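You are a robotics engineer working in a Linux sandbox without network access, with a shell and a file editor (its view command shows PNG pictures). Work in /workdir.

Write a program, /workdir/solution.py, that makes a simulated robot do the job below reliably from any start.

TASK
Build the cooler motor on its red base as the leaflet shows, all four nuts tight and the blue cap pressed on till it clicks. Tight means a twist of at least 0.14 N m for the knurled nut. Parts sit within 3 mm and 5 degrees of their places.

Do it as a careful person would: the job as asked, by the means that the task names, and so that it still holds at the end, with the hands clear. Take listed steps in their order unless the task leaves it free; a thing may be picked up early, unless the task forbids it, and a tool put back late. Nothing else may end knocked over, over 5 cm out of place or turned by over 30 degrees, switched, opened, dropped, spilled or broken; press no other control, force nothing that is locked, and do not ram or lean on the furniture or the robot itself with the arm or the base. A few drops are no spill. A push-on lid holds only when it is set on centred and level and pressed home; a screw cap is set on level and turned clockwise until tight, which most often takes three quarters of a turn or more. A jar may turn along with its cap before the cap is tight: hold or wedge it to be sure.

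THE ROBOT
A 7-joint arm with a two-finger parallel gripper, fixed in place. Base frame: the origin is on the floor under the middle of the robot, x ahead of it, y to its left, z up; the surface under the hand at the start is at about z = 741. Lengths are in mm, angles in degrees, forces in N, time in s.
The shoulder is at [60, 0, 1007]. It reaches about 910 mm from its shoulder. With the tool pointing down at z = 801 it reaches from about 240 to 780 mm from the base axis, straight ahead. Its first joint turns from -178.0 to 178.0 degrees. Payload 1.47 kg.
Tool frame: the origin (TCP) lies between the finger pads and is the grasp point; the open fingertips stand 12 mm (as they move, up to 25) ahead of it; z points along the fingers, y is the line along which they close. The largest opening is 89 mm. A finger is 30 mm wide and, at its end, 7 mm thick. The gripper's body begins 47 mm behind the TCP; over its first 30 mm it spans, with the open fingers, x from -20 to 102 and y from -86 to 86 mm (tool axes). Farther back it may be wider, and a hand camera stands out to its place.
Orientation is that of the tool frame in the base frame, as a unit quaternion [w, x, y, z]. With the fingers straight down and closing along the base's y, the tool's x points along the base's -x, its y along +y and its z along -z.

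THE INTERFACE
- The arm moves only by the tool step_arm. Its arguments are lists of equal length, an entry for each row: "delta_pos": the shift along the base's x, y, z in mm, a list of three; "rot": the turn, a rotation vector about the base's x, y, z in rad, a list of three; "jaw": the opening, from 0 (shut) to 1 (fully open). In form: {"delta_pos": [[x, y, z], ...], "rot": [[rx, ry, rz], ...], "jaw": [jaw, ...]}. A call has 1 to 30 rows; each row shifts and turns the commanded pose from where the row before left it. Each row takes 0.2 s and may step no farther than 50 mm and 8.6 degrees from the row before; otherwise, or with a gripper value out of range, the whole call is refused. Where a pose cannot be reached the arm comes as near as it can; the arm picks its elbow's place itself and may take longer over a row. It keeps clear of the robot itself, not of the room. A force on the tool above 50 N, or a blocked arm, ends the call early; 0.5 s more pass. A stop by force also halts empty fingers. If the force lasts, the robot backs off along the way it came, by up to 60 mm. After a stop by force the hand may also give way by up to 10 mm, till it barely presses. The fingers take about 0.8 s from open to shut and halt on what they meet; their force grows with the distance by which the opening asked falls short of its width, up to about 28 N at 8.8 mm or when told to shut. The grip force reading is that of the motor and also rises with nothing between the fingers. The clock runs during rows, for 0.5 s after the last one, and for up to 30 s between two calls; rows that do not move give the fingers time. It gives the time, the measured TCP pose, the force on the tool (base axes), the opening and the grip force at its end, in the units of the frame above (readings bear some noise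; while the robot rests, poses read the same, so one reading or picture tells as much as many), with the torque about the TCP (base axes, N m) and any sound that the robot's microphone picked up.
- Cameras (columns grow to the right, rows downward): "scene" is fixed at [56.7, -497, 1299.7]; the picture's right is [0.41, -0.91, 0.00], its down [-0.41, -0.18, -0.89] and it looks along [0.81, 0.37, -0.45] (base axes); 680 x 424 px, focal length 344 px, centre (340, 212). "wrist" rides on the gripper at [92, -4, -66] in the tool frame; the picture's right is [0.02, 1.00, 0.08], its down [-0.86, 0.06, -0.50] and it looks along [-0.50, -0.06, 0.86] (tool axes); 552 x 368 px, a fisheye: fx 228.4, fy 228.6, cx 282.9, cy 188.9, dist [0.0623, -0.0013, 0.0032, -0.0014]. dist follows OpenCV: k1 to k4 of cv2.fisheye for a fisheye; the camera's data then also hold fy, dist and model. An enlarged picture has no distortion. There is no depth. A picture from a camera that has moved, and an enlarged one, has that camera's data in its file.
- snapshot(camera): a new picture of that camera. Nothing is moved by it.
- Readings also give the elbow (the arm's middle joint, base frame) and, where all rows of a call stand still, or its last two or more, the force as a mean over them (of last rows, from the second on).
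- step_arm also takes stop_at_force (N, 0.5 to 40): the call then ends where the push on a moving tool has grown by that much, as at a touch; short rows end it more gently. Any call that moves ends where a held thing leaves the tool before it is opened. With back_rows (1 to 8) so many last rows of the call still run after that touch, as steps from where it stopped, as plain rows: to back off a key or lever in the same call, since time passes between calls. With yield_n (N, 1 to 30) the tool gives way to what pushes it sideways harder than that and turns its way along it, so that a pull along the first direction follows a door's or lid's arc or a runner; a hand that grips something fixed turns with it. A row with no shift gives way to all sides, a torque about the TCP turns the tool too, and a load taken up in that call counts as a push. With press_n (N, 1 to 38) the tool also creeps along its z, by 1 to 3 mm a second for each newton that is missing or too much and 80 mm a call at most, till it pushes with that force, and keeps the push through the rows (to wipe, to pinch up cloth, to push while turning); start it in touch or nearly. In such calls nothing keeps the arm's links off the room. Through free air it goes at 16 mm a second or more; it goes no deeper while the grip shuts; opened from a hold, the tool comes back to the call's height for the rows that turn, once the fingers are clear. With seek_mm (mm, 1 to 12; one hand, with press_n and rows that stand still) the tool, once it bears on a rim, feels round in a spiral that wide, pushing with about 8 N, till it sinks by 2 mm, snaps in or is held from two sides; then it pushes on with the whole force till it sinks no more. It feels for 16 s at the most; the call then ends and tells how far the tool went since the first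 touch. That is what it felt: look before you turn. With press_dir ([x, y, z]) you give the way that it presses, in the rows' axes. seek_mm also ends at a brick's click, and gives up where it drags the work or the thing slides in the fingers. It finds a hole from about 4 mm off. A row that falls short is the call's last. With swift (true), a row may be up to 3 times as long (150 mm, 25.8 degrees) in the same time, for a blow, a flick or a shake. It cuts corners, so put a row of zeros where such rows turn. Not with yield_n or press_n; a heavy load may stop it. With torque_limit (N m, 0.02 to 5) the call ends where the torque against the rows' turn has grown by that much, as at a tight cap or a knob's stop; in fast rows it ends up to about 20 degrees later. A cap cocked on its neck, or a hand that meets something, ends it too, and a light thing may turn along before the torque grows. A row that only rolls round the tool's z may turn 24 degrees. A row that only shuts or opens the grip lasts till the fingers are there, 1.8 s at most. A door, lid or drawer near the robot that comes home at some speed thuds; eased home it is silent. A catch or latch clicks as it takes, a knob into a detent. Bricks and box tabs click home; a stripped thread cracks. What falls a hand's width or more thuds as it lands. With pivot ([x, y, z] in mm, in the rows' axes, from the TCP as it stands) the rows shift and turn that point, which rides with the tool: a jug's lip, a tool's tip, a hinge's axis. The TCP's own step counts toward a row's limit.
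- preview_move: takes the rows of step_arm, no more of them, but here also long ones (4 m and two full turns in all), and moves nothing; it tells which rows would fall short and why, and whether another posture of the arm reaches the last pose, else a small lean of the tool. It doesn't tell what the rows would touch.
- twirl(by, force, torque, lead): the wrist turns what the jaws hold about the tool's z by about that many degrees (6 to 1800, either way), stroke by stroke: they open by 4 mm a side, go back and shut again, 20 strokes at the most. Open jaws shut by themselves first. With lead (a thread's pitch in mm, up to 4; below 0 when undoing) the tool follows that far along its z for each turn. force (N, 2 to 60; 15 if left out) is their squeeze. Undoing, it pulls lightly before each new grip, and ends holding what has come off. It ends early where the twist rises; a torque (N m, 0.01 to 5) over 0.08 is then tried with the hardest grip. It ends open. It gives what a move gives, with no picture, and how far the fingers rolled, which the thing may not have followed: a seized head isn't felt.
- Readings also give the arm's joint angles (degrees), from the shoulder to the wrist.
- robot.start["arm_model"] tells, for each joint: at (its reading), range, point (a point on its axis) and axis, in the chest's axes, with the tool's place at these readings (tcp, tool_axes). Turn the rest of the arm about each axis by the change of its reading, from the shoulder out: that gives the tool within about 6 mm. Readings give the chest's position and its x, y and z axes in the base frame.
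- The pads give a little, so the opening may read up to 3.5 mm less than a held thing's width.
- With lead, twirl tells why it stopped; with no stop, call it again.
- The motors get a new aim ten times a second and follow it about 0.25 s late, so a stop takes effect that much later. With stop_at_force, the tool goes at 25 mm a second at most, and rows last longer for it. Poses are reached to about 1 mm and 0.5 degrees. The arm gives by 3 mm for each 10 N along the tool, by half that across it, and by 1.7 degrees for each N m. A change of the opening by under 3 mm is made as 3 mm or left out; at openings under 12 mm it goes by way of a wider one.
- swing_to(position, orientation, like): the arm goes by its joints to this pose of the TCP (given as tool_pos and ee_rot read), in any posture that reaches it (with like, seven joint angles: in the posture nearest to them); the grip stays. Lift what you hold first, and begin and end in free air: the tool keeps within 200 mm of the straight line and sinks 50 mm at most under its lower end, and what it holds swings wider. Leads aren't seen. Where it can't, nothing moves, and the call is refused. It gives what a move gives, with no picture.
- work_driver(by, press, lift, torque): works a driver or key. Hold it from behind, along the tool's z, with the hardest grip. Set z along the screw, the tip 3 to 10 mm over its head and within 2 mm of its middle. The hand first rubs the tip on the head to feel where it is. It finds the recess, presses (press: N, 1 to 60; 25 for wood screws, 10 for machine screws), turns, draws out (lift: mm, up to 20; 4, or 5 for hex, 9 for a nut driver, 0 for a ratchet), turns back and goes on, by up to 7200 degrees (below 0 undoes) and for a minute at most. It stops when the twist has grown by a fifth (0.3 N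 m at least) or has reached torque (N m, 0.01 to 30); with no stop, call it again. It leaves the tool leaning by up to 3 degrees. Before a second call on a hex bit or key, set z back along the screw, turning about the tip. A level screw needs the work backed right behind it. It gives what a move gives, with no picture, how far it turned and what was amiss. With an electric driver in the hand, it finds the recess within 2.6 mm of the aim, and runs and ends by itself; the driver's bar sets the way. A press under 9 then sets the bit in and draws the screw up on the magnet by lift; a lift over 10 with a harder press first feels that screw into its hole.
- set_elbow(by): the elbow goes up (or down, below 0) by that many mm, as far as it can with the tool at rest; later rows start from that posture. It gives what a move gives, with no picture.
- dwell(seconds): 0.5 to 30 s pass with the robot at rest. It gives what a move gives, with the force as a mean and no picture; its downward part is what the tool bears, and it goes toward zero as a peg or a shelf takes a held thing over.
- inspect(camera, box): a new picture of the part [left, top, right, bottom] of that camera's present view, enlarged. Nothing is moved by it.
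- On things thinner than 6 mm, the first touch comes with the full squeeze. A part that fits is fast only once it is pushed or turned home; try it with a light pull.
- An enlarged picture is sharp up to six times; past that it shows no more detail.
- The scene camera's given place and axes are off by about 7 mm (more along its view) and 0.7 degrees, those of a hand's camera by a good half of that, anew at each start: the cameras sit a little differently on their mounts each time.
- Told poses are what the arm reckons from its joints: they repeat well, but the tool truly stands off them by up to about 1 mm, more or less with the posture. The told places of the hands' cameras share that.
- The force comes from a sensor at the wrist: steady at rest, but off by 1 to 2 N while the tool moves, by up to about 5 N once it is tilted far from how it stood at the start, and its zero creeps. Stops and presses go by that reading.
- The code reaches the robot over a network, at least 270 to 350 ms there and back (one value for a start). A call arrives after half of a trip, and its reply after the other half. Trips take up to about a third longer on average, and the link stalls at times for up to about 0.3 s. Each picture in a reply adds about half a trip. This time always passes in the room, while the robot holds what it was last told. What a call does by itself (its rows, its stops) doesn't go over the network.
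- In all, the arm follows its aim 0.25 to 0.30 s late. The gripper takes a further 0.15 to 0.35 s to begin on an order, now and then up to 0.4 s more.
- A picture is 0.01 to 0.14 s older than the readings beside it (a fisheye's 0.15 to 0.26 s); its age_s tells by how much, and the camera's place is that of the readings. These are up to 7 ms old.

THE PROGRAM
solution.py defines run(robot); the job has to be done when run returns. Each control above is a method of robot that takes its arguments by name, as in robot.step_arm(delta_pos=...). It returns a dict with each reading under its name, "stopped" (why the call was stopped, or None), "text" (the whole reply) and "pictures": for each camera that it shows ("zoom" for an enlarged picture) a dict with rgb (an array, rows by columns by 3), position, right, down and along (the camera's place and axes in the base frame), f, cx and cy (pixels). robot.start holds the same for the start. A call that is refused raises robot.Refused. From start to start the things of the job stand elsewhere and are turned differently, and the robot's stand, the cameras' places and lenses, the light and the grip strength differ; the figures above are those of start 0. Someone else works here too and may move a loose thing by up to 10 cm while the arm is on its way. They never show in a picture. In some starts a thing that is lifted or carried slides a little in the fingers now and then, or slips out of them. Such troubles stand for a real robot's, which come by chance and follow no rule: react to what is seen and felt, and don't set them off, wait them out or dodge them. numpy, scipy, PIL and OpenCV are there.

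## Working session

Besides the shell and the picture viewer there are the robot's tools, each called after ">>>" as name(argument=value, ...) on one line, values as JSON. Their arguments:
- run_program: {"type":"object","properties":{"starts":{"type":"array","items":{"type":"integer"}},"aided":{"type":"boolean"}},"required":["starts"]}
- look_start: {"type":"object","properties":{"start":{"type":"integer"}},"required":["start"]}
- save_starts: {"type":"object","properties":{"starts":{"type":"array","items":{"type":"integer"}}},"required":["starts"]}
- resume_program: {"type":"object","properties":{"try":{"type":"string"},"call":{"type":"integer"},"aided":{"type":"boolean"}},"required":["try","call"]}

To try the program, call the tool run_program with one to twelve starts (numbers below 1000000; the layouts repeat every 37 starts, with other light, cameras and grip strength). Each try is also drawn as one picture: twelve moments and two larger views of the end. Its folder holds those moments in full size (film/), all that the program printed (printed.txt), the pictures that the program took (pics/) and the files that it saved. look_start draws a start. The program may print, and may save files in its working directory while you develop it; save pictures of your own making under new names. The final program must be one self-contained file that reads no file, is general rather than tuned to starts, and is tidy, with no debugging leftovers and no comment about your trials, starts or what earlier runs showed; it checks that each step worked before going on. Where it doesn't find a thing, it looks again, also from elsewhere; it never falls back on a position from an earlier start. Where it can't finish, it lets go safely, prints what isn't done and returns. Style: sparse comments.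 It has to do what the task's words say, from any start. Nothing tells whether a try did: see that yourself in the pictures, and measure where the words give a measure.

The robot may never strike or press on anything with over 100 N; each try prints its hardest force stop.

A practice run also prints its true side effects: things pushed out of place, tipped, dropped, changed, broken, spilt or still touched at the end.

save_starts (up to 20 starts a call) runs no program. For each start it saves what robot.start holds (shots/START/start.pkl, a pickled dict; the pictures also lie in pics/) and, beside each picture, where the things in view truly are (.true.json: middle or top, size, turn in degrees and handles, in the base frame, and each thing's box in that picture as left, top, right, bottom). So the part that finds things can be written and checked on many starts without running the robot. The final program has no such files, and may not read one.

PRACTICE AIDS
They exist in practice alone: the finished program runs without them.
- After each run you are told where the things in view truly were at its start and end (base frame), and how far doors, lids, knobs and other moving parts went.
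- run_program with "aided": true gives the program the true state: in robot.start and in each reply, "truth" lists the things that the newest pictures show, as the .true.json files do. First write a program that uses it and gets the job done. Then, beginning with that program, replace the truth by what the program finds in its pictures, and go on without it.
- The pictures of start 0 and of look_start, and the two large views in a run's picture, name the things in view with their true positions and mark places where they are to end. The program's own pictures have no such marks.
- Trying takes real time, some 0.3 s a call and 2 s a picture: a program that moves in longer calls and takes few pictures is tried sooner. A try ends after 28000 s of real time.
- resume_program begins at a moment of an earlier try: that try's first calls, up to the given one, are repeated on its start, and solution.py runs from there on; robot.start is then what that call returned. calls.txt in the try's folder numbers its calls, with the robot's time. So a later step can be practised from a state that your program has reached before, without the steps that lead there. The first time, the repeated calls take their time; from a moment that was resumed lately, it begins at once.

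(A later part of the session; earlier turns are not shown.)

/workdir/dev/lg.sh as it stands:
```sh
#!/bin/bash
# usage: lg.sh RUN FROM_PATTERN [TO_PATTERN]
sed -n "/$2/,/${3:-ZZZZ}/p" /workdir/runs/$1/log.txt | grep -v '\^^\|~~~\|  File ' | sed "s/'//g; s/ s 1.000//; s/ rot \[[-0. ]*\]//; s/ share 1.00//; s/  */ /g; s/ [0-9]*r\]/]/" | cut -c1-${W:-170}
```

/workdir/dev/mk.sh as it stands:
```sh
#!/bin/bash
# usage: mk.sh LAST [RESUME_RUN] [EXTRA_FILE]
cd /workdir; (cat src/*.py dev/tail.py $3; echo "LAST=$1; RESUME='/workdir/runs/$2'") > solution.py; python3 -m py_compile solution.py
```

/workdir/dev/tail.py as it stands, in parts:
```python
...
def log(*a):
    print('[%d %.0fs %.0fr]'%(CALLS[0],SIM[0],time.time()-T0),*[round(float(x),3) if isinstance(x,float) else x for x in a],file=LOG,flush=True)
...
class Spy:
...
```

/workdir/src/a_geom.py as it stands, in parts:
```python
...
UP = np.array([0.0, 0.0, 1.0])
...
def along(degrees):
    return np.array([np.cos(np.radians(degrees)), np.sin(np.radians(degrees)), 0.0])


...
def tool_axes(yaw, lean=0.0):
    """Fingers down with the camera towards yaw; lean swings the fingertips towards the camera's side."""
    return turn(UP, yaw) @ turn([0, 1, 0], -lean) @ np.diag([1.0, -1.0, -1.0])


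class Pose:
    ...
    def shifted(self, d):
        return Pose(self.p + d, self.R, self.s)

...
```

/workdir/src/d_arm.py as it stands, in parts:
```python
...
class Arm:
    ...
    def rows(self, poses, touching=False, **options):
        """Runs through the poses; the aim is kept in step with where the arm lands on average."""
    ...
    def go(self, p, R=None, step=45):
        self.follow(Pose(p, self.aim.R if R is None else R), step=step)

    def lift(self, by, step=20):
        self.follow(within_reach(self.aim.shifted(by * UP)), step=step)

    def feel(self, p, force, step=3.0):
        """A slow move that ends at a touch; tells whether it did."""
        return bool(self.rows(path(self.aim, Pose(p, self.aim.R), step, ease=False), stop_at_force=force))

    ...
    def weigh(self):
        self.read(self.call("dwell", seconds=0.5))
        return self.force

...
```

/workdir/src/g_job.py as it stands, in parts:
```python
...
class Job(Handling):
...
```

```bash
cd /workdir && sed -n 1,400p src/g_job.py
```

```text
# ---------------------------------------------------------------- the bench: what stands where

class Thing:
    def __init__(self, kind, pose):
        self.kind, self.pose = kind, pose


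SURVEY = [((470, 0), [(520, 0)]), ((470, -280), [(520, -220), (520, -420)]), ((680, -260), [(790, -220), (790, -420)]),
          ((690, 0), [(790, 0), (650, 0)]), ((680, 260), [(790, 220), (790, 420)]), ((470, 280), [(520, 220), (520, 420)])]

# Tool poses round the base for calibrating the camera: outward, sideways, up, spin, lean.
CALIBRATION = [(-60, 60, 240, 0, 0), (-30, 0, 210, 80, 0), (-90, 0, 240, 160, 0), (-20, 0, 290, 60, 20),
               (-20, -70, 210, 0, 22), (-30, 20, 200, -80, 0), (-20, -40, 210, -160, 0), (-75, 0, 185, 0, 0)]
SEEN = 0.3


class Bench:
    def __init__(self, robot):
        self.arm = Arm(robot)
        self.table, self.scale = 741.0, 1.0
        self.base = self.leaflet = self.load = None
        self.things, self.done = [], []

    def height(self, level):
        return self.table + level * self.scale

    def level(self, p):
        return (p[2] - self.table) / self.scale

    def axis(self, k, level=0.0):
        """A point on stud k, or on the motor's axis if k is None."""
        return self.base([*((0, 0) if k is None else CORNERS[k]), level])

    def loose(self, kind):
        return [thing for thing in self.things if thing.kind == kind]

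    def missing(self, kind):
        used = sum(STEPS[name].kind == kind for name in self.done) + (self.load is not None and self.load.kind == kind)
        return PARTS[kind].count - len(self.loose(kind)) - used

    def columns(self, *ignored):
        rows = leaflet_columns(self.leaflet)
        for thing in self.things:
            if thing not in ignored:
                rows += columns_of(thing.kind, thing.pose)
        motor = [(0, 0, 61, 13), (0, 0, 21, 30)]
        motor += [column for x, y in CORNERS for column in ((1.1 * x, 1.1 * y, 31, 13), (x, y, 10, STUD_TOP))]
        motor += [(0, 0, r, top) for name, r, top in (("stator", 48, 70), ("rotor", 11, 150), ("bracket", 40, 98),
                                                      ("fan", 51, 139)) if name in self.done]
        rows += [(*self.base([x, y, 0])[:2], r * self.scale, self.height(top)) for x, y, r, top in motor]
        return np.array(rows)

    def overhead(self, pose):
        """The pose, raised until the hand and its load pass over everything."""
        hang = 0 if self.load is None else max(0.0, -(pose.R @ self.load.pose.p)[2] - 25)
        return within_reach(Pose(at_height(pose.p, max(pose.p[2], self.table + 200 + hang)), pose.R))

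    def travel(self, goal):
        arm = self.arm
        start, end = self.overhead(arm.aim), self.overhead(goal)
        way = [start]
        if norm(end.p - start.p) > 150:
            for pose in (start, end):
                excess = norm((pose.p - SHOULDER)[:2]) - 690
                if excess > 25:
                    way.append(pose.shifted(-excess * along(azimuth(pose.p))))
        arm.follow(*way, end)
        if abs(arm.reply["joint angles"][2]) > 15 or arm.samples < 2:
            arm.unwind(end.p, end.R)
        if end.p[2] > goal.p[2] + 1:
            aside = norm((end.p - goal.p)[:2]) > 1 and end.p[2] > goal.p[2] + 50
            arm.follow(*([goal.shifted(50 * UP)] if aside else []), goal)

    def view_from_above(self, point, R):
        self.travel(self.overhead(Pose(point - at_height(R @ self.arm.mount.p, 0) * 0.85, R)))

    def survey(self):
        arm, views, R = self.arm, [], tool_axes(0, 25)
        arm.follow(self.overhead(arm.aim))
        arm.lift(max(0.0, self.table + 280 - arm.aim.p[2]), 45)
        if self.load is None:
            arm.grip(FULL_OPEN)
        for i, (place, targets) in enumerate(SURVEY):
            (arm.go if i else arm.unwind)(at_height(place, self.table + 320), R)
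            views += [arm.look(at_height(target, self.table), 165) for target in targets]
        keep("survey", views)
        return views

    def outline(self, close):
        """The shape by which the motor is known as it now stands, from afar or from close by."""
        if "fan" in self.done:
            level = STEPS["fan"].home
            return Shape([ring(49.9, level + 2.5, BRIGHT, n=64)] + close * [ring(14.3, level + 20.7, BRIGHT, n=24)])
        if not close and not self.done:
            return SHAPES["plate"]
        return Shape([PLATE_EDGES] + close * [STUD_TIPS], solids=("stator" in self.done) * [(0, 0, 46, 39, 57)])

    def find_base(self, views, sizes):
        poses = [upright((0, 0, self.table), yaw, s) for yaw in range(0, 90, 6) for s in sizes]
        shape, found = self.outline(False), []
        for view in views:
            for _, pose in scan(view, shape, poses, 2.5, 2):
                pose = fit([view], shape, pose, [3, 3, 0, 0, 0, 5, np.ptp(sizes)], reach=5)
                if pose.share > 0.6 and pose.score > SEEN and ("fan" in self.done or colour_fits(view, "plate", pose)):
                    found.append(pose)
        if not found:
            raise Trouble("the red base is not in view")
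        return max(found, key=lambda pose: pose.score)

    def locate_base(self):
        shape, view = self.outline(True), self.arm.look(self.base([0, 0, 70]), 80)
        for reach, turns in ((3, [0]), (10, sorted(range(-44, 45, 2), key=abs))):
            _, found = search(view, shape, [self.base.spun(a) for a in turns], reach)
            found = fit([view], shape, found, [3, 3, 0, 0, 0, 3, 0], reach=1.5)
            note("base", view, shape, found, self.base)
            if found.score > 0.45:
                self.base = found
                return True
        return False

    def hover(self, R):
        """Puts the camera over the motor and takes the base's pose afresh."""
        for again in (False, True):
            if again:
                found = self.find_base(self.survey(), [self.scale])
                self.base = upright(found.p, self.base.yaw + wrap(found.yaw - self.base.yaw, 90), self.scale)
            self.view_from_above(self.base.p, R)
            if self.locate_base():
                return
        raise Trouble("the base is not where it was")

    def is_free(self, kind, pose):
        """Whether a part could stand there, given the things that are known."""
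        middle = pose(shape_of(kind, pose).middle)
        if self.leaflet is not None:
            a, b = self.leaflet
            if -5 < (middle - a) @ unit(b - a) < norm(b - a) + 5 and (middle - a) @ np.cross(unit(b - a), UP) > 0:
                return False
        if np.abs(self.base.inverse()(middle)[:2]).max() < 60:
            return False
        core = {"board": 0, "bracket": 21, "stator": 41}
        return all(norm((middle - other.pose([0, 0, min(30, PARTS[other.kind].height / 2)]))[:2])
                   > 0.8 * sum(core.get(k, PARTS[k].radius) for k in (kind, other.kind))
                   for other in self.things if other.kind != "board" and {kind, other.kind} != {"rotor", "stand"})

    def floor_at(self, p):
        for board in self.loose("board"):
            if np.all(np.abs(board.pose.inverse()(p)[:2]) < (46, 86)):
                return self.height(BOARD_TOP)
        return self.table

    def find(self, kind, views, poses, floor):
        part, shape = PARTS[kind], shape_of(kind, poses[0])
        step = float(np.clip(part.radius / 25, 0.8, 2.5))
        found = [(score, pose, view) for view in views for score, pose in scan(view, shape, poses, step, part.count + 5)
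                 if kind == "board" or not self.loose("board") or self.floor_at(pose(shape.middle)) == floor]
        fitted = []
        for _, pose, view in sorted(found, key=lambda f: -f[0]):
            if len(fitted) < 4 * part.count + 8 and self.is_free(kind, pose):
                pose = fit([view], shape, search(view, shape, [pose], 3)[1], [3, 3, 0, 0, 0, 5, 0],
                           reach=min(3, 0.4 + part.radius / 25))
                fitted.append((pose.score * min(1, pose.share / 0.8) * colour_fits(view, kind, pose), pose))
        for score, pose in sorted(fitted, key=lambda f: -f[0]):
            if score > (0.38 if pose.tilt > 45 else 0.45) and self.is_free(kind, pose) and self.missing(kind) > 0:
                self.things.append(Thing(kind, pose))

    def find_parts(self, views):
        board = self.height(BOARD_TOP)
        for kind, part in PARTS.items():
            for floor in {"spacer": (board, self.table), "board": (self.table,)}.get(kind, (self.table, board)):
                if self.missing(kind) > 0:
                    self.find(kind, views, [upright((0, 0, floor), yaw, self.scale)
                                            for yaw in range(0, part.period or 1, 5)], floor)
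        for kind, lying in LYING.items():
            for floor in (self.table, board):
                if self.missing(kind) > 0:
                    turns = {"rotor": range(0, 360, 4), "cap": range(0, 360, 15)}.get(kind, range(0, 180, 10))
                    self.find(kind, views, [Pose((0, 0, floor + lying.height * self.scale),
                                                 turn(UP, a) @ turn((0, 1, 0), lying.tilt), self.scale) for a in turns], floor)
        log("things", [(t.kind, *t.pose.p[:2].round().astype(int).tolist(), round(t.pose.score, 2)) + (round(t.pose.tilt),) * (t.pose.tilt > 5) for t in self.things], {k: self.missing(k) for k in PARTS if self.missing(k)})

    def look_again(self):
        views = self.survey()
        self.things = []
        self.find_parts(views)

    def square_axes(self):
        """The upright tool, turned so that it fits between the studs."""
        outward = azimuth(self.base.p)
        return tool_axes(outward + wrap(self.base.yaw - outward, 90))

    def touch_seat(self):
        """The table's height, from a light touch on the rim of the bearing seat."""
        arm, width = self.arm, 28 * self.scale
        arm.jaw = width / FULL_OPEN
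        self.hover(self.square_axes())
        rim = self.axis(None, SEAT_TOP) + finger_tip(width) * UP
        self.travel(Pose(rim + 7 * UP, self.square_axes()))
        touched = arm.feel(rim - 7 * UP, 4, 1.5)
        error = arm.push(4, rim[2] - 8) - rim[2] if touched else None
        arm.follow(self.overhead(arm.aim))
        if error is None:
            raise Trouble("the bearing seat is not where it was seen")
        return self.table + error

    def prepare(self):
        """Finds the base, calibrates the camera on it and finds the parts."""
        arm = self.arm
        arm.mount, arm.slant = arm.told_mount, (0, 0)
        tiles = self.survey()
        base = self.find_base(tiles, (0.96, 1, 1.04))
        outward, views, mounts = azimuth(base.p), [], []
        for out, side, up, spin, lean in CALIBRATION:
            p = base.p + out * along(outward) + side * along(outward + 90) + up * UP
            R = tool_axes(outward, lean) @ turn(UP, -spin)
            while stretch(p, R) > 625:
                p -= 5 * along(outward)
            arm.unwind(p, R)
            arm.weigh()
            views.append(arm.look(base([0, 0, 50]), 95))
            mounts.append(arm.tool.inverse() @ views[-1].tool @ arm.told_mount)
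        told = Pose(np.mean([m.p for m in mounts], axis=0), Rotation.from_matrix([m.R for m in mounts]).mean().as_matrix())
        for view in views + tiles:
            view.tool = view.tool @ arm.told_mount @ told.inverse()
        arm.told_mount = told
        keep("calibration", views)
        arm.mount, arm.slant, self.base = calibrate(views, told, base)
        self.table, self.scale = self.base.p[2], self.base.s
        arm.mount, arm.slant, self.base = calibrate(views, told, self.base, self.touch_seat())
        self.table, self.scale = self.base.p[2], self.base.s
        tiles = [view.corrected(arm.mount, arm.slant) for view in tiles]
        self.leaflet = find_leaflet(tiles, self.table)
        log("leaflet", None if self.leaflet is None else self.leaflet[:, :2].round().tolist())
        self.find_parts(tiles)


# ---------------------------------------------------------------- taking and setting down loose parts

Grasp = namedtuple("Grasp", "merit yaw lean righting")


class Lost(Trouble):
    """Things are not where they were last seen."""


class Handling(Bench):
    def opening(self, kind):
        return min(FULL_OPEN, PARTS[kind].width * self.scale + 9)

    def holding(self):
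        return self.load is not None and -3.5 < self.arm.width - PARTS[self.load.kind].width * self.scale < 2.5

    def grasp_pose(self, thing, yaw, lean, righting=False):
        part, R = PARTS[thing.kind], tool_axes(yaw, lean)
        tip = finger_tip(part.width * self.scale)
        if thing.pose.tilt > 45:
            lying = LYING[thing.kind]
            floor = thing.pose.p[2] - lying.height * self.scale + (4 if thing.kind == "rotor" else 1.3)
            spot = thing.pose([0, 0, lying.corner if righting else part.height / 2])
            offset = -15 if righting else -min(15, lean)
            return Pose(at_height(spot, floor + (15 + offset) * np.sin(np.radians(lean))) - R @ [offset, 0, tip], R)
        offset = -min(12.5, lean)
        grip = 1.5 if lean and thing.kind in ("bearing", "nut", "cap", "sleeve") else part.grip
        return Pose(thing.pose([0, 0, grip]) + (15 + offset) * np.sin(np.radians(lean)) * UP - R @ [offset, 0, tip], R)

    def grasp_choices(self, thing):
        """Groups of (yaw, lean, righting), the most wanted group first."""
        part, outward = PARTS[thing.kind], azimuth(thing.pose.p)
        if thing.pose.tilt > 45:
            yaw = heading(-thing.pose.R[:, 2])
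            if abs(wrap(yaw - outward)) < 70:
                yield [(yaw, 55, True)]
            for lean in (0, 15, 30, 45):
                yield [(a, lean, False) for a in (yaw, yaw + 180) if abs(wrap(a - outward)) <= 90]
            return
        for lean in (0, 12, 20, 28, 35, 41, 47, 53):
            spins = np.arange(-150, 151, 10)
            if thing.kind == "stator" or part.period and not lean:
                spins = wrap(thing.pose.yaw - outward + np.arange(0, 360, 90 if thing.kind == "stator" else 45))
            yield [(outward + spin, lean, False) for spin in spins if abs(spin) < (55 if lean else 151)]

    def plan_grasp(self, thing):
        columns, mount = self.columns(thing), self.arm.mount
        top = thing.pose([0, 0, PARTS[thing.kind].height])
        for margin in (2.5, -1):
            for group in self.grasp_choices(thing):
                grasps = []
                for yaw, lean, righting in group:
                    tool = self.grasp_pose(thing, yaw, lean, righting)
                    if max(stretch(tool.p, tool.R), stretch(tool.p + 75 * UP, tool.R)) > 638:
                        continue
                    gap = clearance(hand_balls(tool, self.opening(thing.kind), mount), columns)
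                    sight = np.linspace(top, tool(mount.p), 16)[2:]
                    view = clearance(np.c_[sight, np.full(len(sight), 6)], columns)
                    merit = min(gap, 12) + 0.5 * min(view, 2) - abs(wrap(yaw - azimuth(tool.p))) / 40 - lean
                    if gap > margin:
                        grasps.append(Grasp(merit - thing.pose.tilt, yaw, lean, righting))
                if grasps:
                    return max(grasps)
        return None

    def spot(self, thing, reach):
        """Takes a close look at a loose part and corrects its pose; gives the tool's pose at that moment."""
        part, pose, shape = PARTS[thing.kind], thing.pose, shape_of(thing.kind, thing.pose)
        view = self.arm.look(pose([0, 0, part.height * 0.55]), max(part.radius, part.height * 0.5) + 4 + reach)
        turns = np.arange(-6, 7, 3) if (part.period or pose.tilt > 45) and reach > 3 else [0]
        _, found = search(view, shape, [pose.spun(a, shape.middle) for a in turns], reach)
        found = fit([view], shape, found, [3, 3, 0, 0, 0, 5, 0], reach=0.5 + part.radius / 40)
        note("spot " + thing.kind, view, shape, found, pose)
        if found.score < SEEN:
            raise Lost(f"the {thing.kind} is not where it was")
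        thing.pose = found
        return view.tool

    def in_hand(self, held, reach=1.0, tilts=(0,)):
        """The held part's pose in the tool frame, as the camera sees it."""
        part, tool = PARTS[self.load.kind], self.arm.tool
        view = self.arm.look((tool @ held)([0, 0, part.height * 0.55]), max(part.radius, part.height * 0.55) + 8 + reach)
        shape, grip = self.load.shape, held.inverse()([0, 0, 20])
        guesses = [view.tool @ held.spun(a, grip, (0, 1, 0)).shifted(d * UP)
                   for a in tilts for d in np.arange(0, reach, 2)]
        _, found = search(view, shape, guesses, reach)
        found = fit([view], shape, found, [reach, 1, reach, 0.2, reach, 1 if part.period else 0, 0], view.tool.R)
        note("hand " + self.load.kind, view, shape, found, view.tool @ held)
        seen = view.tool.inverse() @ found
        seen.score = found.score
        return seen

    def check_load(self):
        """Follows a part that has slid in the fingers; tells whether it has."""
        load = self.load
        if not self.holding():
            raise Lost(f"the {load.kind} slipped out of the fingers")
        seen = self.in_hand(load.seen)
        marks = load.shape.edges[:, :3]
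        if seen.score < 0.75 * load.seen.score or np.abs(seen(marks) - load.seen(marks)).max() > 1.2:
            seen = max(seen, self.in_hand(load.seen, 9, range(-16, 17, 4)), key=lambda pose: pose.score)
            log("SLID", seen.p - load.seen.p, np.degrees(rotvec(seen.R @ load.seen.R.T)), seen.score, load.seen.score)
            if seen.score < max(SEEN, 0.6 * load.seen.score):
                raise Trouble(f"the {load.kind} has shifted in the fingers")
            load.pose, load.seen = seen @ load.seen.inverse() @ load.pose, seen
            return True
        return False

    def pick(self, thing):
        arm, kind, part = self.arm, thing.kind, PARTS[thing.kind]
        grasp = self.plan_grasp(thing)
        log("pick", kind, thing.pose.p, round(thing.pose.tilt), *grasp)
        arm.jaw = self.opening(kind) / FULL_OPEN
        self.view_from_above(thing.pose([0, 0, part.height / 2]), tool_axes(grasp.yaw, grasp.lean))
        before = thing.pose
        self.spot(thing, 8)
        turned = np.degrees(rotvec(thing.pose.R @ before.R.T)[2])
        tool = self.grasp_pose(thing, grasp.yaw + turned, grasp.lean, grasp.righting)
        self.travel(tool.shifted((part.height - part.grip + 8 if thing.pose.tilt < 45 else 25) * UP))
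        if arm.feel(tool.p, 5, 4):
            log("touched", arm.tool.p - tool.p)
            if arm.tool.p[2] > tool.p[2] + 3:
                raise Lost(f"something is in the way of the {kind}")
        held = self.spot(thing, 3).inverse() @ thing.pose
        shape = shape_of(kind, thing.pose)
        if thing.pose.tilt > 45 or kind == "stator":
            side = held.R[:, 2 if thing.pose.tilt > 45 else np.abs(held.R[0]).argmax()]
            held = held.turned(aligning(side, unit(side * (1, 0, 1))), shape.middle)
        held.p[1] -= held(shape.middle)[1]
        self.load = Thing(kind, held)
        self.things.remove(thing)
        arm.grip(0)
        log("grip", arm.width, arm.reply["grasp_force"], arm.force, held.p)
        if not self.holding():
            self.let_go()
            raise Lost(f"the fingers did not close on the {kind}")
        self.load.shape = shape
        self.load.seen = self.in_hand(held)
        arm.lift(45)
        return grasp

    def fetch(self, kind):
        """Ends with a part of this kind upright in the upright hand; far or lying parts are moved first."""
        for _ in range(4):
            for thing in self.loose(kind):
                if thing.pose.tilt > 45 and kind not in ("rotor", "cap") and thing.pose.R[:, 2] @ (thing.pose.p - SHOULDER) > 0:
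                    thing.pose = thing.pose.spun(180, (0, 0, PARTS[kind].height / 2))
            plans = [(grasp.merit, i) for i, grasp in enumerate(map(self.plan_grasp, self.loose(kind))) if grasp]
            if not plans:
                raise Lost(f"no {kind} is found within reach")
            thing = self.loose(kind)[max(plans)[1]]
            grasp = self.pick(thing)
            if not grasp.lean and thing.pose.tilt < 45:
                return
            self.set_down(thing.pose.tilt > 45 and not grasp.righting)
        raise Trouble(f"the {kind} would not stand up")

    def free_places(self, kind, count=12):
        """Open places on the table within easy reach, the best first."""
        columns = self.columns()
        places = np.array([at_height(SHOULDER + r * along(a), self.table) for r in range(440, 660, 20) for a in range(-45, 46, 3)])
        gaps = np.linalg.norm(places[:, None, :2] - columns[:, :2], axis=2) - columns[:, 2] - 0.5 * (columns[:, 3] - self.table)
```

```bash
cd /workdir && sed -n '401,$p' src/g_job.py
```

```text
        room = 110 if kind == "rotor" else PARTS[kind].radius + 55
        merit = np.minimum(gaps.min(1), room) - 0.03 * np.linalg.norm(places - self.arm.tool.p, axis=1)
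        return list(places[np.argsort(-merit)[:count]])

    def plan_set_down(self, lying):
        """The tool's pose at which the load rests on a free place, and the part's pose there."""
        kind, held = self.load.kind, self.load.pose
        stands = self.loose("stand") if kind == "rotor" and not lying else []
        tilt, height = LYING[kind][1:3] if lying else (0, 0)
        axis = self.arm.aim.R @ held.R[:, 2]
        R0 = aligning(axis, turn(UP, heading(axis)) @ turn((0, 1, 0), tilt) @ UP) @ self.arm.aim.R
        columns, best = self.columns(*stands), (-np.inf, None)
        for place in [stand.pose.p + UP for stand in stands] + self.free_places(kind):
            for spin in range(-140, 141, 10):
                R = turn(UP, azimuth(place) + spin - heading(R0[:, 0])) @ R0
                tool = Pose(place + height * self.scale * UP - R @ held.p, R)
                tool = tool.shifted(at_height(place - (tool @ held)([0, 0, PARTS[kind].height / 2]), 0))
                if stretch(tool.p + 75 * UP, R) > 630:
                    continue
                merit = min(clearance(hand_balls(tool, self.opening(kind), self.arm.mount), columns), 10) - abs(spin) / 100
                if lying:
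                    askew = wrap(heading(-R @ held.R[:, 2]) - azimuth(place), 360 if kind in ("rotor", "cap") else 180)
                    merit -= max(0, abs(askew) - 25) / 15
                best = max(best, (merit, tool), key=lambda option: option[0])
            if best[0] > 5:
                break
        if best[1] is None:
            raise Trouble(f"there is no place to set the {kind} down")
        return best[1]

    def set_down(self, lying=False):
        arm, load = self.arm, self.load
        tool = self.plan_set_down(lying)
        self.travel(tool.shifted(35 * UP))
        with contextlib.suppress(Trouble):
            if self.check_load():
                tool = self.plan_set_down(lying)
                self.travel(tool.shifted(35 * UP))
        if arm.width < 2.5:
            raise Lost(f"the {load.kind} slipped out of the fingers")
        arm.feel(tool.p - 1.5 * UP, 3, 2.5)
        log("set down", (tool @ load.pose).p, arm.tool.p - tool.p, arm.reply["joint angles"], arm.force)
        self.let_go()
        self.things.append(Thing(load.kind, tool @ load.pose))
        if lying or tool.R[2, 2] < -0.99 or load.kind != "rotor":
            arm.lift(45)
        else:
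            arm.go(arm.aim.p - 50 * tool.R[:, 2], step=20)

    def let_go(self):
        self.arm.grip(min(FULL_OPEN, max(self.arm.width, PARTS[self.load.kind].width * self.scale) + 7))
        self.load = None


# ---------------------------------------------------------------- building the motor

PRESS = 42.0  # N
TIGHT = 0.14  # N m
PRESSED = ("bearing", "cap")
NUT_GRIP = 6.0
STROKE = 160.0
# Where to try for a guide, in mm outwards and sideways of where it is seen; a touch shoves the arm outwards.
NUDGES = [(-0.5, 0), (-2, 0), (-0.7, 1.5), (-0.7, -1.5), (1.2, 0)]


class Stuck(Trouble):
    """A part is on its guide but does not go home."""


class Job(Handling):
    def locate_tip(self, guide, k):
        """Where the top of a stud or of the shaft is."""
        guess = Pose(self.axis(k, STUD_TOP if guide == "stud" else SHAFT_TOP), s=self.scale)
        reach = 1.2 if guide == "stud" else 8
        view = self.arm.look(guess.p, 10 + reach)
        found = fit([view], SHAPES[guide], search(view, SHAPES[guide], [guess], reach)[1], [3, 3, 0, 0, 0, 0, 0.02], reach=0.5)
        note(guide, view, SHAPES[guide], found, guess)
        return found.p if found.score > SEEN else guess.p

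    def working_axes(self, k):
        """The upright tool, turned so that its fingers stay clear of the studs and the shaft."""
        if k is None:
            return self.square_axes()
        outward = azimuth(self.base.p)
        diagonal = heading(self.axis(k) - self.base.p)
        turns = (-25, 0, 25, 152, 208) if "rotor" in self.done else (0, 90, 180, 270)
        return tool_axes(outward + min((wrap(diagonal + a - outward) for a in turns), key=abs))

    def fitting_axes(self, k):
        """The tool's axes at which the load stands upright and square to the base."""
        held, period = self.load.pose, PARTS[self.load.kind].period
        R = tool_axes(azimuth(self.base.p)) if period else self.working_axes(k)
        R = aligning(R @ held.R[:, 2], UP) @ R
        return turn(UP, wrap(self.base.yaw - heading(R @ held.R[:, 0]), period)) @ R if period else R

    def load_level(self):
        if not self.holding():
            raise Lost(f"the {self.load.kind} left the fingers")
        return self.level((self.arm.tool @ self.load.pose).p)

    def lower(self, step, entry, centre, R):
        """Lowers the held part at entry and leads it on towards centre, helping it over edges with a light push."""
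        arm = self.arm

        def place(level):
            share = np.clip((step.mouth - 6 - level) / 20, 0, 1)
            return at_height(entry + share * (centre - entry), self.height(level)) - R @ self.load.pose.p

        above = Pose(place(step.mouth + 4), R)
        arm.follow(Pose(at_height(above.p, max(above.p[2], arm.aim.p[2])), R), above)
        bends = [level for level in (step.mouth - 6, step.mouth - 26) if level > step.release + 3]
        for level in bends + [step.release - 1.2]:
            while self.load_level() > level + 2.5:
                arm.feel(place(level), 6)
                reached = self.load_level()
                log("down", level, reached, (arm.tool.p - place(level))[:2], arm.force - arm.zero)
                if reached > level + 2.5:
                    arm.push(11, place(max(reached - 8, step.release))[2])
                    log("PUSHED", self.load_level())
                    if self.load_level() > max(reached - 7, level + 2.5):
                        return self.load_level()
        return self.load_level()

    def insert(self, step, k):
        """Puts the held part on its guide; gives a point on the guide and the level that the part has reached."""
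        arm = self.arm
        self.hover(self.fitting_axes(k))
        entry = self.axis(k) if step.guide == "seat" else self.locate_tip(step.guide, k)
        centre = entry if step.guide == "stud" or "upper bearing" in self.done else self.axis(k)
        for nudge in NUDGES:
            nudge = turn(UP, azimuth(entry)) @ (*(NUDGES[0] if self.check_load() else nudge), 0)
            if self.load.pose.tilt < 175:
                raise Trouble(f"the {step.kind} sits askew in the fingers")
            level = self.lower(step, entry + nudge, centre + nudge / 2, self.fitting_axes(k))
            if level < step.caught:
                return centre, level
            arm.lift((step.mouth + 5 - level) * self.scale, 8)
        raise Trouble(f"the {step.kind} does not find its guide")

    def press_home(self, step, k, centre, level):
        """Pushes the part down from that level with the fingertips; gives how far it then stands above its place."""
        arm, part = self.arm, PARTS[step.kind]
        straddle = {"seat": 0, "stud": 8.5, "shaft": 15}[step.guide]
        width = {"stator": 62, "bracket": 32, "cap": 0}.get(step.kind, straddle) * self.scale
        top = at_height(centre, self.height(step.home + part.height) + finger_tip(width))
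        over = top + (level - step.home + 5) * self.scale * UP
        if arm.aim.p[2] < over[2]:
            arm.go(at_height(arm.aim.p, over[2]))
        arm.grip(width)
        arm.follow(Pose(at_height(over, arm.aim.p[2]), self.working_axes(k)))
        floor = top[2] - 4 if step.kind in PRESSED else top[2] + 1
        if not arm.feel(top - 4 * UP, 6) and arm.tool.p[2] < top[2] - 3:
            return -4.0
        return arm.push(PRESS, floor) - top[2]

    def seat(self, step, k, centre, level):
        """Lets go of the part and makes sure that it is home, by sight or else by touch."""
        arm, gap = self.arm, None
        self.let_go()
        for press in (step.kind in PRESSED or level > step.release + 2.5, True):
            if press:
                gap = self.press_home(step, k, centre, level)
                arm.lift(4)
                arm.grip(arm.width + 8)
            arm.lift(50)
            seen = self.offset_in_place(step, k)
            log("seat", level, gap, seen, arm.sounds)
            if gap is None and seen is not None and seen < 2.2:
                return
            if gap is not None and gap < -1.3 and seen is None:
                raise Lost(f"the {step.kind} is not on its guide")
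            if gap is not None and gap < 2.2 and (step.kind != "cap" or "click" in arm.sounds):
                return
            level = step.mouth if gap is None else step.home + gap
        raise Stuck(f"the {step.kind} does not go home")

    def tighten(self, k, centre, level):
        """Runs the held nut down in long strokes, then tightens it slowly with the fingers away from the shaft."""
        arm, home, outward = self.arm, STEPS["nut"].home, azimuth(centre)
        width = PARTS["nut"].width * self.scale
        self.load = None

        def hand(level):
            return at_height(centre, self.height(max(level, home) + NUT_GRIP) + finger_tip(width))

        def regrip(yaw):
            arm.jaw = (width + 5.5) / FULL_OPEN
            raised = Pose(hand(max(level, home + 4)), tool_axes(lean_and_yaw(arm.aim)[1]))
            poses = [arm.aim, raised] + roll(raised, yaw, raised.p)
            goal = Pose(hand(level), poses[-1].R)
            arm.rows(poses + [goal])
            log("regrip", arm.tool.p - goal.p, arm.force, arm.twist, arm.reply["joint angles"])
            if norm(arm.tool.p - goal.p) > 0.9:
                arm.lost_aim()
                arm.follow(goal)
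            arm.jaw = 0.0

        for _ in range(14):
            yaw = lean_and_yaw(arm.aim)[1]
            lower = hand(level - (yaw - outward + STROKE) / 360) - hand(level)
            stopped = arm.rows([arm.aim] + roll(arm.aim, outward - STROKE, arm.aim.p + lower), torque_limit=0.11)
            level -= (yaw - lean_and_yaw(arm.tool)[1]) / 360
            log("stroke", level, bool(stopped), arm.tool.p - hand(level), arm.force, arm.twist, arm.width)
            if abs(arm.width - width) > 3.5:
                arm.grip(width + 5.5)
                raise Lost("the nut is not on its stud")
            if stopped or level < home - 1.5:
                regrip(outward + wrap(heading(centre - self.base.p) - outward, 180) + 50)
                if self.twist_home():
                    arm.grip(width + 5.5)
                    arm.lift(30)
                    seen = self.offset_in_place(STEPS["nut"], k)
                    if seen is not None and seen > 2.2:
                        raise Stuck("the nut has seized on its stud")
                    return
            regrip(outward + STROKE)
        raise Stuck("the nut does not get tight")

    def twist_home(self):
        """Turns the nut on in small steps; tells whether the twist, read at rest, has reached that of a tight nut."""
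        arm = self.arm
        zero, most = arm.twist, 0.0
        arm.grip(0)
        for _ in range(20):
            arm.rows(roll(arm.aim, lean_and_yaw(arm.aim)[1] - 4, arm.aim.p))
            most = max(most, arm.twist - zero)
            log("twist", lean_and_yaw(arm.tool)[1], arm.twist - zero, arm.force, arm.width, arm.reply["grasp_force"])
            if most > TIGHT + 0.045:
                break
        return most > TIGHT + 0.015

    def offset_in_place(self, step, k):
        """How far above its place the camera sees the part on its guide; None if it isn't there."""
        part, shape = PARTS[step.kind], SHAPES[step.kind]
        guess = upright(self.axis(k, step.home), self.base.yaw, self.scale)
        view = self.arm.look(guess([0, 0, part.height * 0.6]), max(part.radius, part.height * 0.42) + 12)
        _, found = search(view, shape, [guess.shifted(z * UP) for z in np.arange(-2, 9, 0.5)], 0.3)
        found = fit([view], shape, found, [0.1, 0.1, 3, 0, 0, 1, 0])
        note("fitted " + step.kind, view, shape, found, guess)
        return found.p[2] - guess.p[2] if found.score > SEEN else None

    def fit_part(self, name, k):
        step = STEPS[name]
        for tries_left in range(4, -1, -1):
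            try:
                self.fetch(step.kind)
                self.arm.sounds = ""
                centre, level = self.insert(step, k)
                if step.kind == "nut":
                    self.tighten(k, centre, level)
                else:
                    self.seat(step, k, centre, level)
                self.done.append(name)
                return
            except Trouble as trouble:
                log("TROUBLE", trouble)
                if isinstance(trouble, Stuck) or not tries_left:
                    raise
                self.recover()

    def empty_hand(self):
        """Lifts the hand clear and sets down whatever it still holds."""
        arm = self.arm
        arm.follow(self.overhead(arm.aim), step=15)
        if self.load is not None and arm.width > 2.5:
            with contextlib.suppress(Lost):
                self.set_down(self.load.shape is not SHAPES[self.load.kind])
        self.load = None

    def recover(self):
        self.empty_hand()
        self.look_again()

    def steps(self):
        studs = sorted(range(4), key=lambda k: -norm(self.axis(k) - SHOULDER))
        return [(name, k) for name, step in STEPS.items() for k in (studs if step.guide == "stud" else [None])]

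    def retire(self):
        self.empty_hand()
        self.travel(Pose((430, 0, self.table + 300), tool_axes(0)))
```

View /workdir/runs/019_start7/both.png

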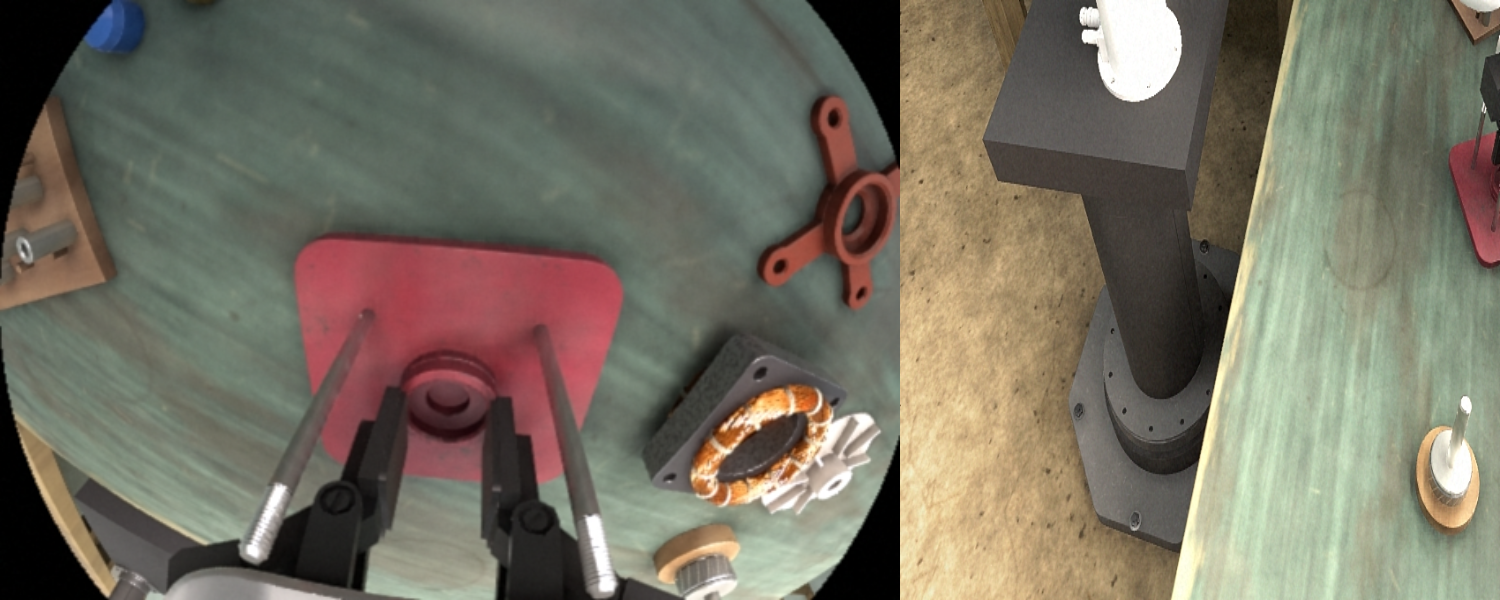

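```bash
cd /workdir && cat dev/x2.py; cat runs/019_start7/log.txt | cut -c1-220; ls runs/019_start7 runs; dev/lg.sh 018_start7 . 'things' | head -40; cat dev/notes.py; cat dev/t1.py
```

```text
def run(robot):
    job=Job(Spy(robot)); arm=job.arm
    log(arm.tool.p,arm.force,arm.reply['torque'],arm.width,arm.reply['joint angles'],arm.told_mount.p,arm.tool.yaw)
    a=robot.snapshot(camera='wrist')['pictures']['wrist']['rgb']; b=robot.inspect(camera='scene',box=[200,200,380,380])['pictures']['zoom']['rgb']
    cv2.imwrite('both.png',np.hstack([cv2.resize(a,(900,600)),cv2.resize(b,(600,600))])[...,::-1])
[1 0s 32r] [ 597.9 -114.4  804.4] [-0.5  0.7  3.2] [-0.05, -0.1, 0.0] 28.1 [-12.1, 27.1, 0.0, 109.0, 0.0, 43.8, -32.6] [ 91.17   5.46 -64.04] 20.62
runs:
003_start0
004_start0
005_start0
006_start0
007_start0
008_start0
009_start0
009_start1
009_start6
010_start0
011_start0
012_start0
012_start2
012_start3
012_start4
013_start0
013_start1
013_start3
013_start6
014_start0
015_start0
016_start6
017_start0
018_start1
018_start10
018_start14
018_start19
018_start25
018_start5
018_start6
018_start7
018_start8
018_start9
019_start7

runs/019_start7:
both.png
calls.txt
film
film.png
log.txt
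pics
printed.txt
solution.py
[1 0s] 20:15:16
[45 65s] calibrated [ -3.57 -3.21 -10.77 -0.14 0.01 0.03 -0.04 -0.19 597.42 -114.15 748.96 20.55 99.51] 0.123
[47 69s] #0 base score 0.76 d(tool) [ 0.04 0.14 -0. ] rot [ 0. -0. -0.04]
[51 79s] push [-0.5 0.7 3.3] [-0.1 -0.1 0.2] [-1.02 0.6 -2.65]
[53 83s] calibrated [ -3.66 -1.85 -12.46 -0.16 0. 0.31 -0.13 -0.25 597.03 -114.58 753.19 20.28 98.76] 0.208
[53 83s] leaflet [[813.0, -326.0], [887.0, 94.0]]
[53 83s] things [(board, 558, 155, 0.7), (stand, 512, -360, 0.65), (fan, 622, -390, 0.63), (stator, 636, -253, 0.89), (bracket, 742, -237, 0.83), (rotor, 512, -360, 0.47)
[55 116s] ===== lower bearing None
[55 116s] pick bearing [794.14 61.8 753.19] 0 1.0 4.812 12 False
[57 120s] #1 spot bearing score 0.78 d(tool) [ 0.19 -0.29 0.04]
[61 128s] #2 spot bearing score 0.53 d(tool) [ 0.4 -0.86 0.09]
[62 131s] grip 30.0 27.4 [-0.6 0. 0.1] [-11.58 -0.02 27.4 ]
[63 131s] #3 hand bearing score 0.86 share 0.97 d(tool) [-1.16 -0.54 1.1 ] rot [-0.07 0.25 0. ]
[67 143s] #4 hand bearing score 0.85 share 0.97 d(tool) [-0.15 -0.02 0.15] rot [-0.05 -0.12 0. ]
[68 148s] set down [644.67 260.31 753.19] [ 0.6 -0.19 0.18] [17.5, 39.7, 7.3, 96.4, -7.7, 32.5, 4.9] [-0.5 -0.1 1.8]
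[70 152s] pick bearing [644.67 260.31 753.19] 0 13.0 24.0 0 False
[72 157s] #5 spot bearing score 0.79 d(tool) [0.36 0.5 0. ]
[76 165s] #6 spot bearing score 0.46 d(tool) [ 0.52 -1.24 0. ]
[77 168s] grip 0.0 22.1 [ 0.5 -0.7 1.2] [ 0.86 0.02 28.83]
[78 169s] TROUBLE the fingers did not close on the bearing
[99 203s] things [(board, 558, 155, 0.7), (stand, 513, -360, 0.65), (fan, 623, -390, 0.63), (stator, 636, -253, 0.88), (bracket, 742, -237, 0.82), (rotor, 512, -360, 0.49
[99 203s] pick bearing [642.86 264.32 753.19] 0 13.0 24.394 0 False
[102 240s] #7 spot bearing score 0.81 d(tool) [0.34 0.93 0.01]
[106 248s] #8 spot bearing score 0.51 d(tool) [ 0.65 -1.3 -0. ] rot [-0. 0. -0.01]
[107 250s] grip 0.0 21.7 [0. 0.2 1.2] [ 0.67 -0.01 29.04]
[108 252s] TROUBLE the fingers did not close on the bearing
[129 286s] things [(board, 558, 155, 0.7), (stand, 512, -360, 0.67), (fan, 622, -390, 0.63), (stator, 636, -253, 0.88), (bracket, 742, -238, 0.82), (rotor, 512, -359, 0.4
[129 286s] pick bearing [643.56 263.15 753.19] 0 13.0 24.273 0 False
[132 323s] #9 spot bearing score 0.78 d(tool) [0.42 0.59 0. ]
[136 331s] #10 spot bearing score 0.49 d(tool) [ 0.67 -1.04 -0. ] rot [ 0. 0. -0.01]
[137 334s] grip 0.0 22.2 [-0.2 -0.4 1.1] [ 1.12 -0.01 29.24]
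[138 335s] TROUBLE the fingers did not close on the bearing
[159 369s] things [(board, 558, 155, 0.7), (stand, 512, -360, 0.65), (fan, 622, -390, 0.64), (stator, 636, -253, 0.88), (bracket, 742, -238, 0.82), (rotor, 512, -360, 0.5
[159 369s] pick bearing [643.37 263.59 753.19] 0 13.0 24.316 0 False
[162 406s] #11 spot bearing score 0.78 d(tool) [0.72 0.74 0. ]
[166 414s] #12 spot bearing score 0.52 d(tool) [ 0.35 -0.99 -0. ] rot [-0. 0. -0.01]
[167 416s] grip 0.0 22.5 [-0.5 -0.3 2.6] [ 0.39 -0.01 29.25]
[168 418s] TROUBLE the fingers did not close on the bearing
[189 452s] things [(board, 558, 155, 0.69), (stand, 513, -360, 0.65), (fan, 623, -390, 0.65), (stator, 636, -253, 0.88), (bracket, 742, -237, 0.83), (rotor, 512, -359, 0.
[189 452s] pick bearing [637.83 275.2 753.19] 0 13.0 25.467 0 False
exec(open('/workdir/dev/common.py').read())
def V_(v):
    p=dict(v['pic'])
    if p['rgb'].ndim<3: p['rgb']=cv2.imdecode(p['rgb'],1)
    return View(p,P_(v['tool']),P_(v['mount']),v['w'])
def load_notes(run):
    N=pickle.load(open(glob.glob(f'/workdir/runs/{run}/notes.pkl')[0],'rb')); out=[]
    for tag,v,sh,f,g in N:
        s=object.__new__(Shape); s.__dict__.update(sh)
        fo=P_(f); fo.score=f.get('score',0)
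        out.append((tag,V_(v),s,fo,P_(g)))
    return out
if __name__=='__main__' and len(sys.argv)>2 and sys.argv[0].endswith('notes.py'):
    N=load_notes(sys.argv[1]); ids=[int(a) for a in sys.argv[2:]]
    ims=[]
    for i in ids:
        tag,v,s,f,g=N[i]; im=draw(v,s,f,500 if len(ids)<=3 else 380,True)
        cv2.putText(im,'%d %s %.2f'%(i,tag,f.score),(4,14),0,0.45,(255,255,0),1); ims.append(im)
    sheet(ims,min(len(ids),4))
def load_kept(run):
    K=pickle.load(open(glob.glob(f'/workdir/runs/{run}/kept.pkl')[0],'rb'))
    return [(t,[V_(v) for v in vs]) for t,vs in K]
exec(open('/workdir/dev/notes.py').read())
def log(*a): pass
for s in (0,1,3,6):
    K=dict(load_kept(f'013_start{s}')[:2]); views=K['calibration']
    st=pickle.load(open(f'runs/013_start{s}/states.pkl','rb')); st=st[min(st)]
    mount0,told=[P_(m[1]) for m in st['mounts']]; base=P_(st['base'][1])
    M=load_notes(f'013_start{s}')
    for name,(mount,slant,b) in (('old',(mount0,(0,0),base)),('slant',calibrate(views,told,base,base.p[2])),('slant-.5',calibrate(views,told,base,base.p[2]-0.5))):
        E=[]
        for a,c in zip(M,M[1:]):
            if a[0].startswith('spot') and c[0].startswith('spot'):
                ps=[fit([n[1].corrected(mount,slant)],n[2],n[3].shifted((b.p[2]-base.p[2])*UP),[3,3,0,0,0,5,0],reach=1).p for n in (a,c)]
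                E.append((turn(UP,-azimuth(ps[0]))@(ps[1]-ps[0]))[:2])
        print(s,name,np.mean(E,0),np.std(E,0))
```

```bash
cd /workdir && cat > dev/x2.py <<'E'
def run(robot):
    job=Job(Spy(robot)); arm=job.arm
    p0=arm.tool.p.copy(); R=tool_axes(20.55); p0[:2]=(597.6,-114.2)
    arm.lift(12)
    def probe(dx,dy,R):
        q=p0+R@[dx,dy,0]
        arm.go(q+8*UP,R); arm.weigh(); f0=arm.force; t0=np.array(arm.reply['torque']); arm.zero=f0
        arm.feel(q-9*UP,4,1.5)
        arm.rows([arm.aim.shifted(-7*UP-2*along(-12))]*3,touching=True); arm.weigh()
        F=arm.force-f0; T=np.array(arm.reply['torque'])-t0
        r=np.array([-T[1]+0.048*F[0],T[0]+0.048*F[1],0])/F[2]*1000
        log(dx,dy,'z',arm.tool.p[2],'at',(arm.tool.p-p0)@R,'F',F,'T',T,'r(tool)',r@R)
        arm.rows([arm.aim.shifted(7*UP+2*along(-12))]*2,touching=True)
        arm.go(q+8*UP,R)
    for dx,dy in ((0,0),(0,2),(0,-2),(2,0),(-2,0),(-4,0),(4,0)): probe(dx,dy,R)
    for a in (-90,90):
        arm.lift(100); R=tool_axes(20.55+a); arm.go(arm.aim.p,R)
        probe(0,0,R)
    arm.lift(100)
E
dev/mk.sh 20 x dev/x2.py
```

```text
(no output)
```

>>> resume_program(try="018_start7", call=51, aided=true)

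```text
start 7: the program ran to its end; ended at 204 s after 71 calls; force stops 0; side effects: none; picture: runs/020_start7/film.png
truly, at the start (base frame, mm): motor base middle [597.0, -114.0, 801.0], turned -69.0 degrees; sealed bearing middle [800.0, -31.0, 754.0], turned -75.0 degrees; sealed bearing middle [795.0, 62.0, 754.0], turned -123.0 degrees; stud spacer middle [492.0, 188.0, 772.0], turned 159.0 degrees; stud spacer middle [534.0, 151.0, 772.0], turned 115.0 degrees; stud spacer middle [566.0, 125.0, 772.0], turned 140.0 degrees; stud spacer middle [586.0, 81.0, 772.0], turned 86.0 degrees; stud spacer middle [547.0, 233.0, 772.0], turned -4.0 degrees; stud spacer middle [558.0, 180.0, 772.0], turned -77.0 degrees; stud spacer middle [591.0, 174.0, 772.0], turned 7.0 degrees; stud spacer middle [599.0, 110.0, 772.0], turned 19.0 degrees; rewound stator middle [638.0, -251.0, 770.0], turned -84.0 degrees; motor rotor middle [514.0, -360.0, 814.0], turned 178.0 degrees; bearing bracket middle [743.0, -236.0, 756.0], turned -74.0 degrees; shaft sleeve middle [734.0, 77.0, 758.0], turned -90.0 degrees; cooling fan middle [625.0, -389.0, 760.0], turned -105.0 degrees
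truly, at the end (base frame, mm): motor base middle [597.0, -114.0, 801.0], turned -69.0 degrees; sealed bearing middle [800.0, -31.0, 754.0], turned -75.0 degrees; sealed bearing middle [795.0, 62.0, 754.0], turned -123.0 degrees; stud spacer middle [534.0, 151.0, 772.0], turned 115.0 degrees; stud spacer middle [566.0, 125.0, 772.0], turned 140.0 degrees; stud spacer middle [586.0, 81.0, 772.0], turned 86.0 degrees; stud spacer middle [591.0, 174.0, 772.0], turned 7.0 degrees; stud spacer middle [599.0, 110.0, 772.0], turned 19.0 degrees; rewound stator middle [638.0, -251.0, 770.0], turned -84.0 degrees; motor rotor middle [514.0, -360.0, 814.0], turned 178.0 degrees; bearing bracket middle [743.0, -236.0, 756.0], turned -74.0 degrees; shaft sleeve middle [734.0, 77.0, 758.0], turned -90.0 degrees; cooling fan middle [625.0, -389.0, 760.0], turned -105.0 degrees; knurled nut middle [706.0, 30.0, 755.0], turned -65.0 degrees; knurled nut middle [877.0, 151.0, 755.0], turned -97.0 degrees; knurled nut middle [734.0, 185.0, 755.0], turned -70.0 degrees
```

```bash
cd /workdir && cut -c1-200 runs/020_start7/log.txt
```

```text
[8 91s 6r] 0 0 z 799.8 at [-0.04  0.09  4.6 ] F [-1.8 -0.2 11.1] T [0.18 0.18 0.04] r(tool) [-17.08 -22.8    0.  ]
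[15 102s 12r] 0 2 z 799.7 at [-1.66  1.3   4.7 ] F [-0.8 -0.7  2.7] T [0.1 0.  0. ] r(tool) [ -4.68 -28.02   0.  ]
[22 114s 18r] 0 -2 z 799.9 at [-0.35 -1.63  4.5 ] F [-2.4  0.1 10.3] T [-0.02  0.13  0.01] r(tool) [-22.81  -6.97   0.  ]
[29 125s 24r] 2 0 z 804.8 at [ 3.25  0.15 -0.4 ] F [ 2.2 -0.7  8.6] T [0.29 0.01 0.  ] r(tool) [ 20.87 -24.01   0.  ]
[36 135s 29r] -2 0 z 799.6 at [-1.78  0.19  4.8 ] F [-2.3  0.1 10.6] T [0.1  0.12 0.02] r(tool) [-16.88 -16.89   0.  ]
[43 147s 35r] -4 0 z 799.7 at [-3.63  0.56  4.7 ] F [-2.1  0.4 11.1] T [0.07 0.11 0.  ] r(tool) [-14.96 -14.19   0.  ]
[50 158s 40r] 4 0 z 804.9 at [ 5.11  0.32 -0.5 ] F [ 1.2 -0.1  8.5] T [ 0.24 -0.08  0.  ] r(tool) [ 24.87 -20.23   0.  ]
[59 176s 48r] 0 0 z 799.7 at [ 0.2  -0.25  4.7 ] F [-1.7  1.3 11.1] T [ 0.08  0.31 -0.04] r(tool) [-24.4   28.53   0.  ]
[68 198s 58r] 0 0 z 799.7 at [0.21 0.29 4.7 ] F [-1.3  0.1 10.3] T [ 0.    0.25 -0.02] r(tool) [ 11.08 -28.24   0.  ]
```

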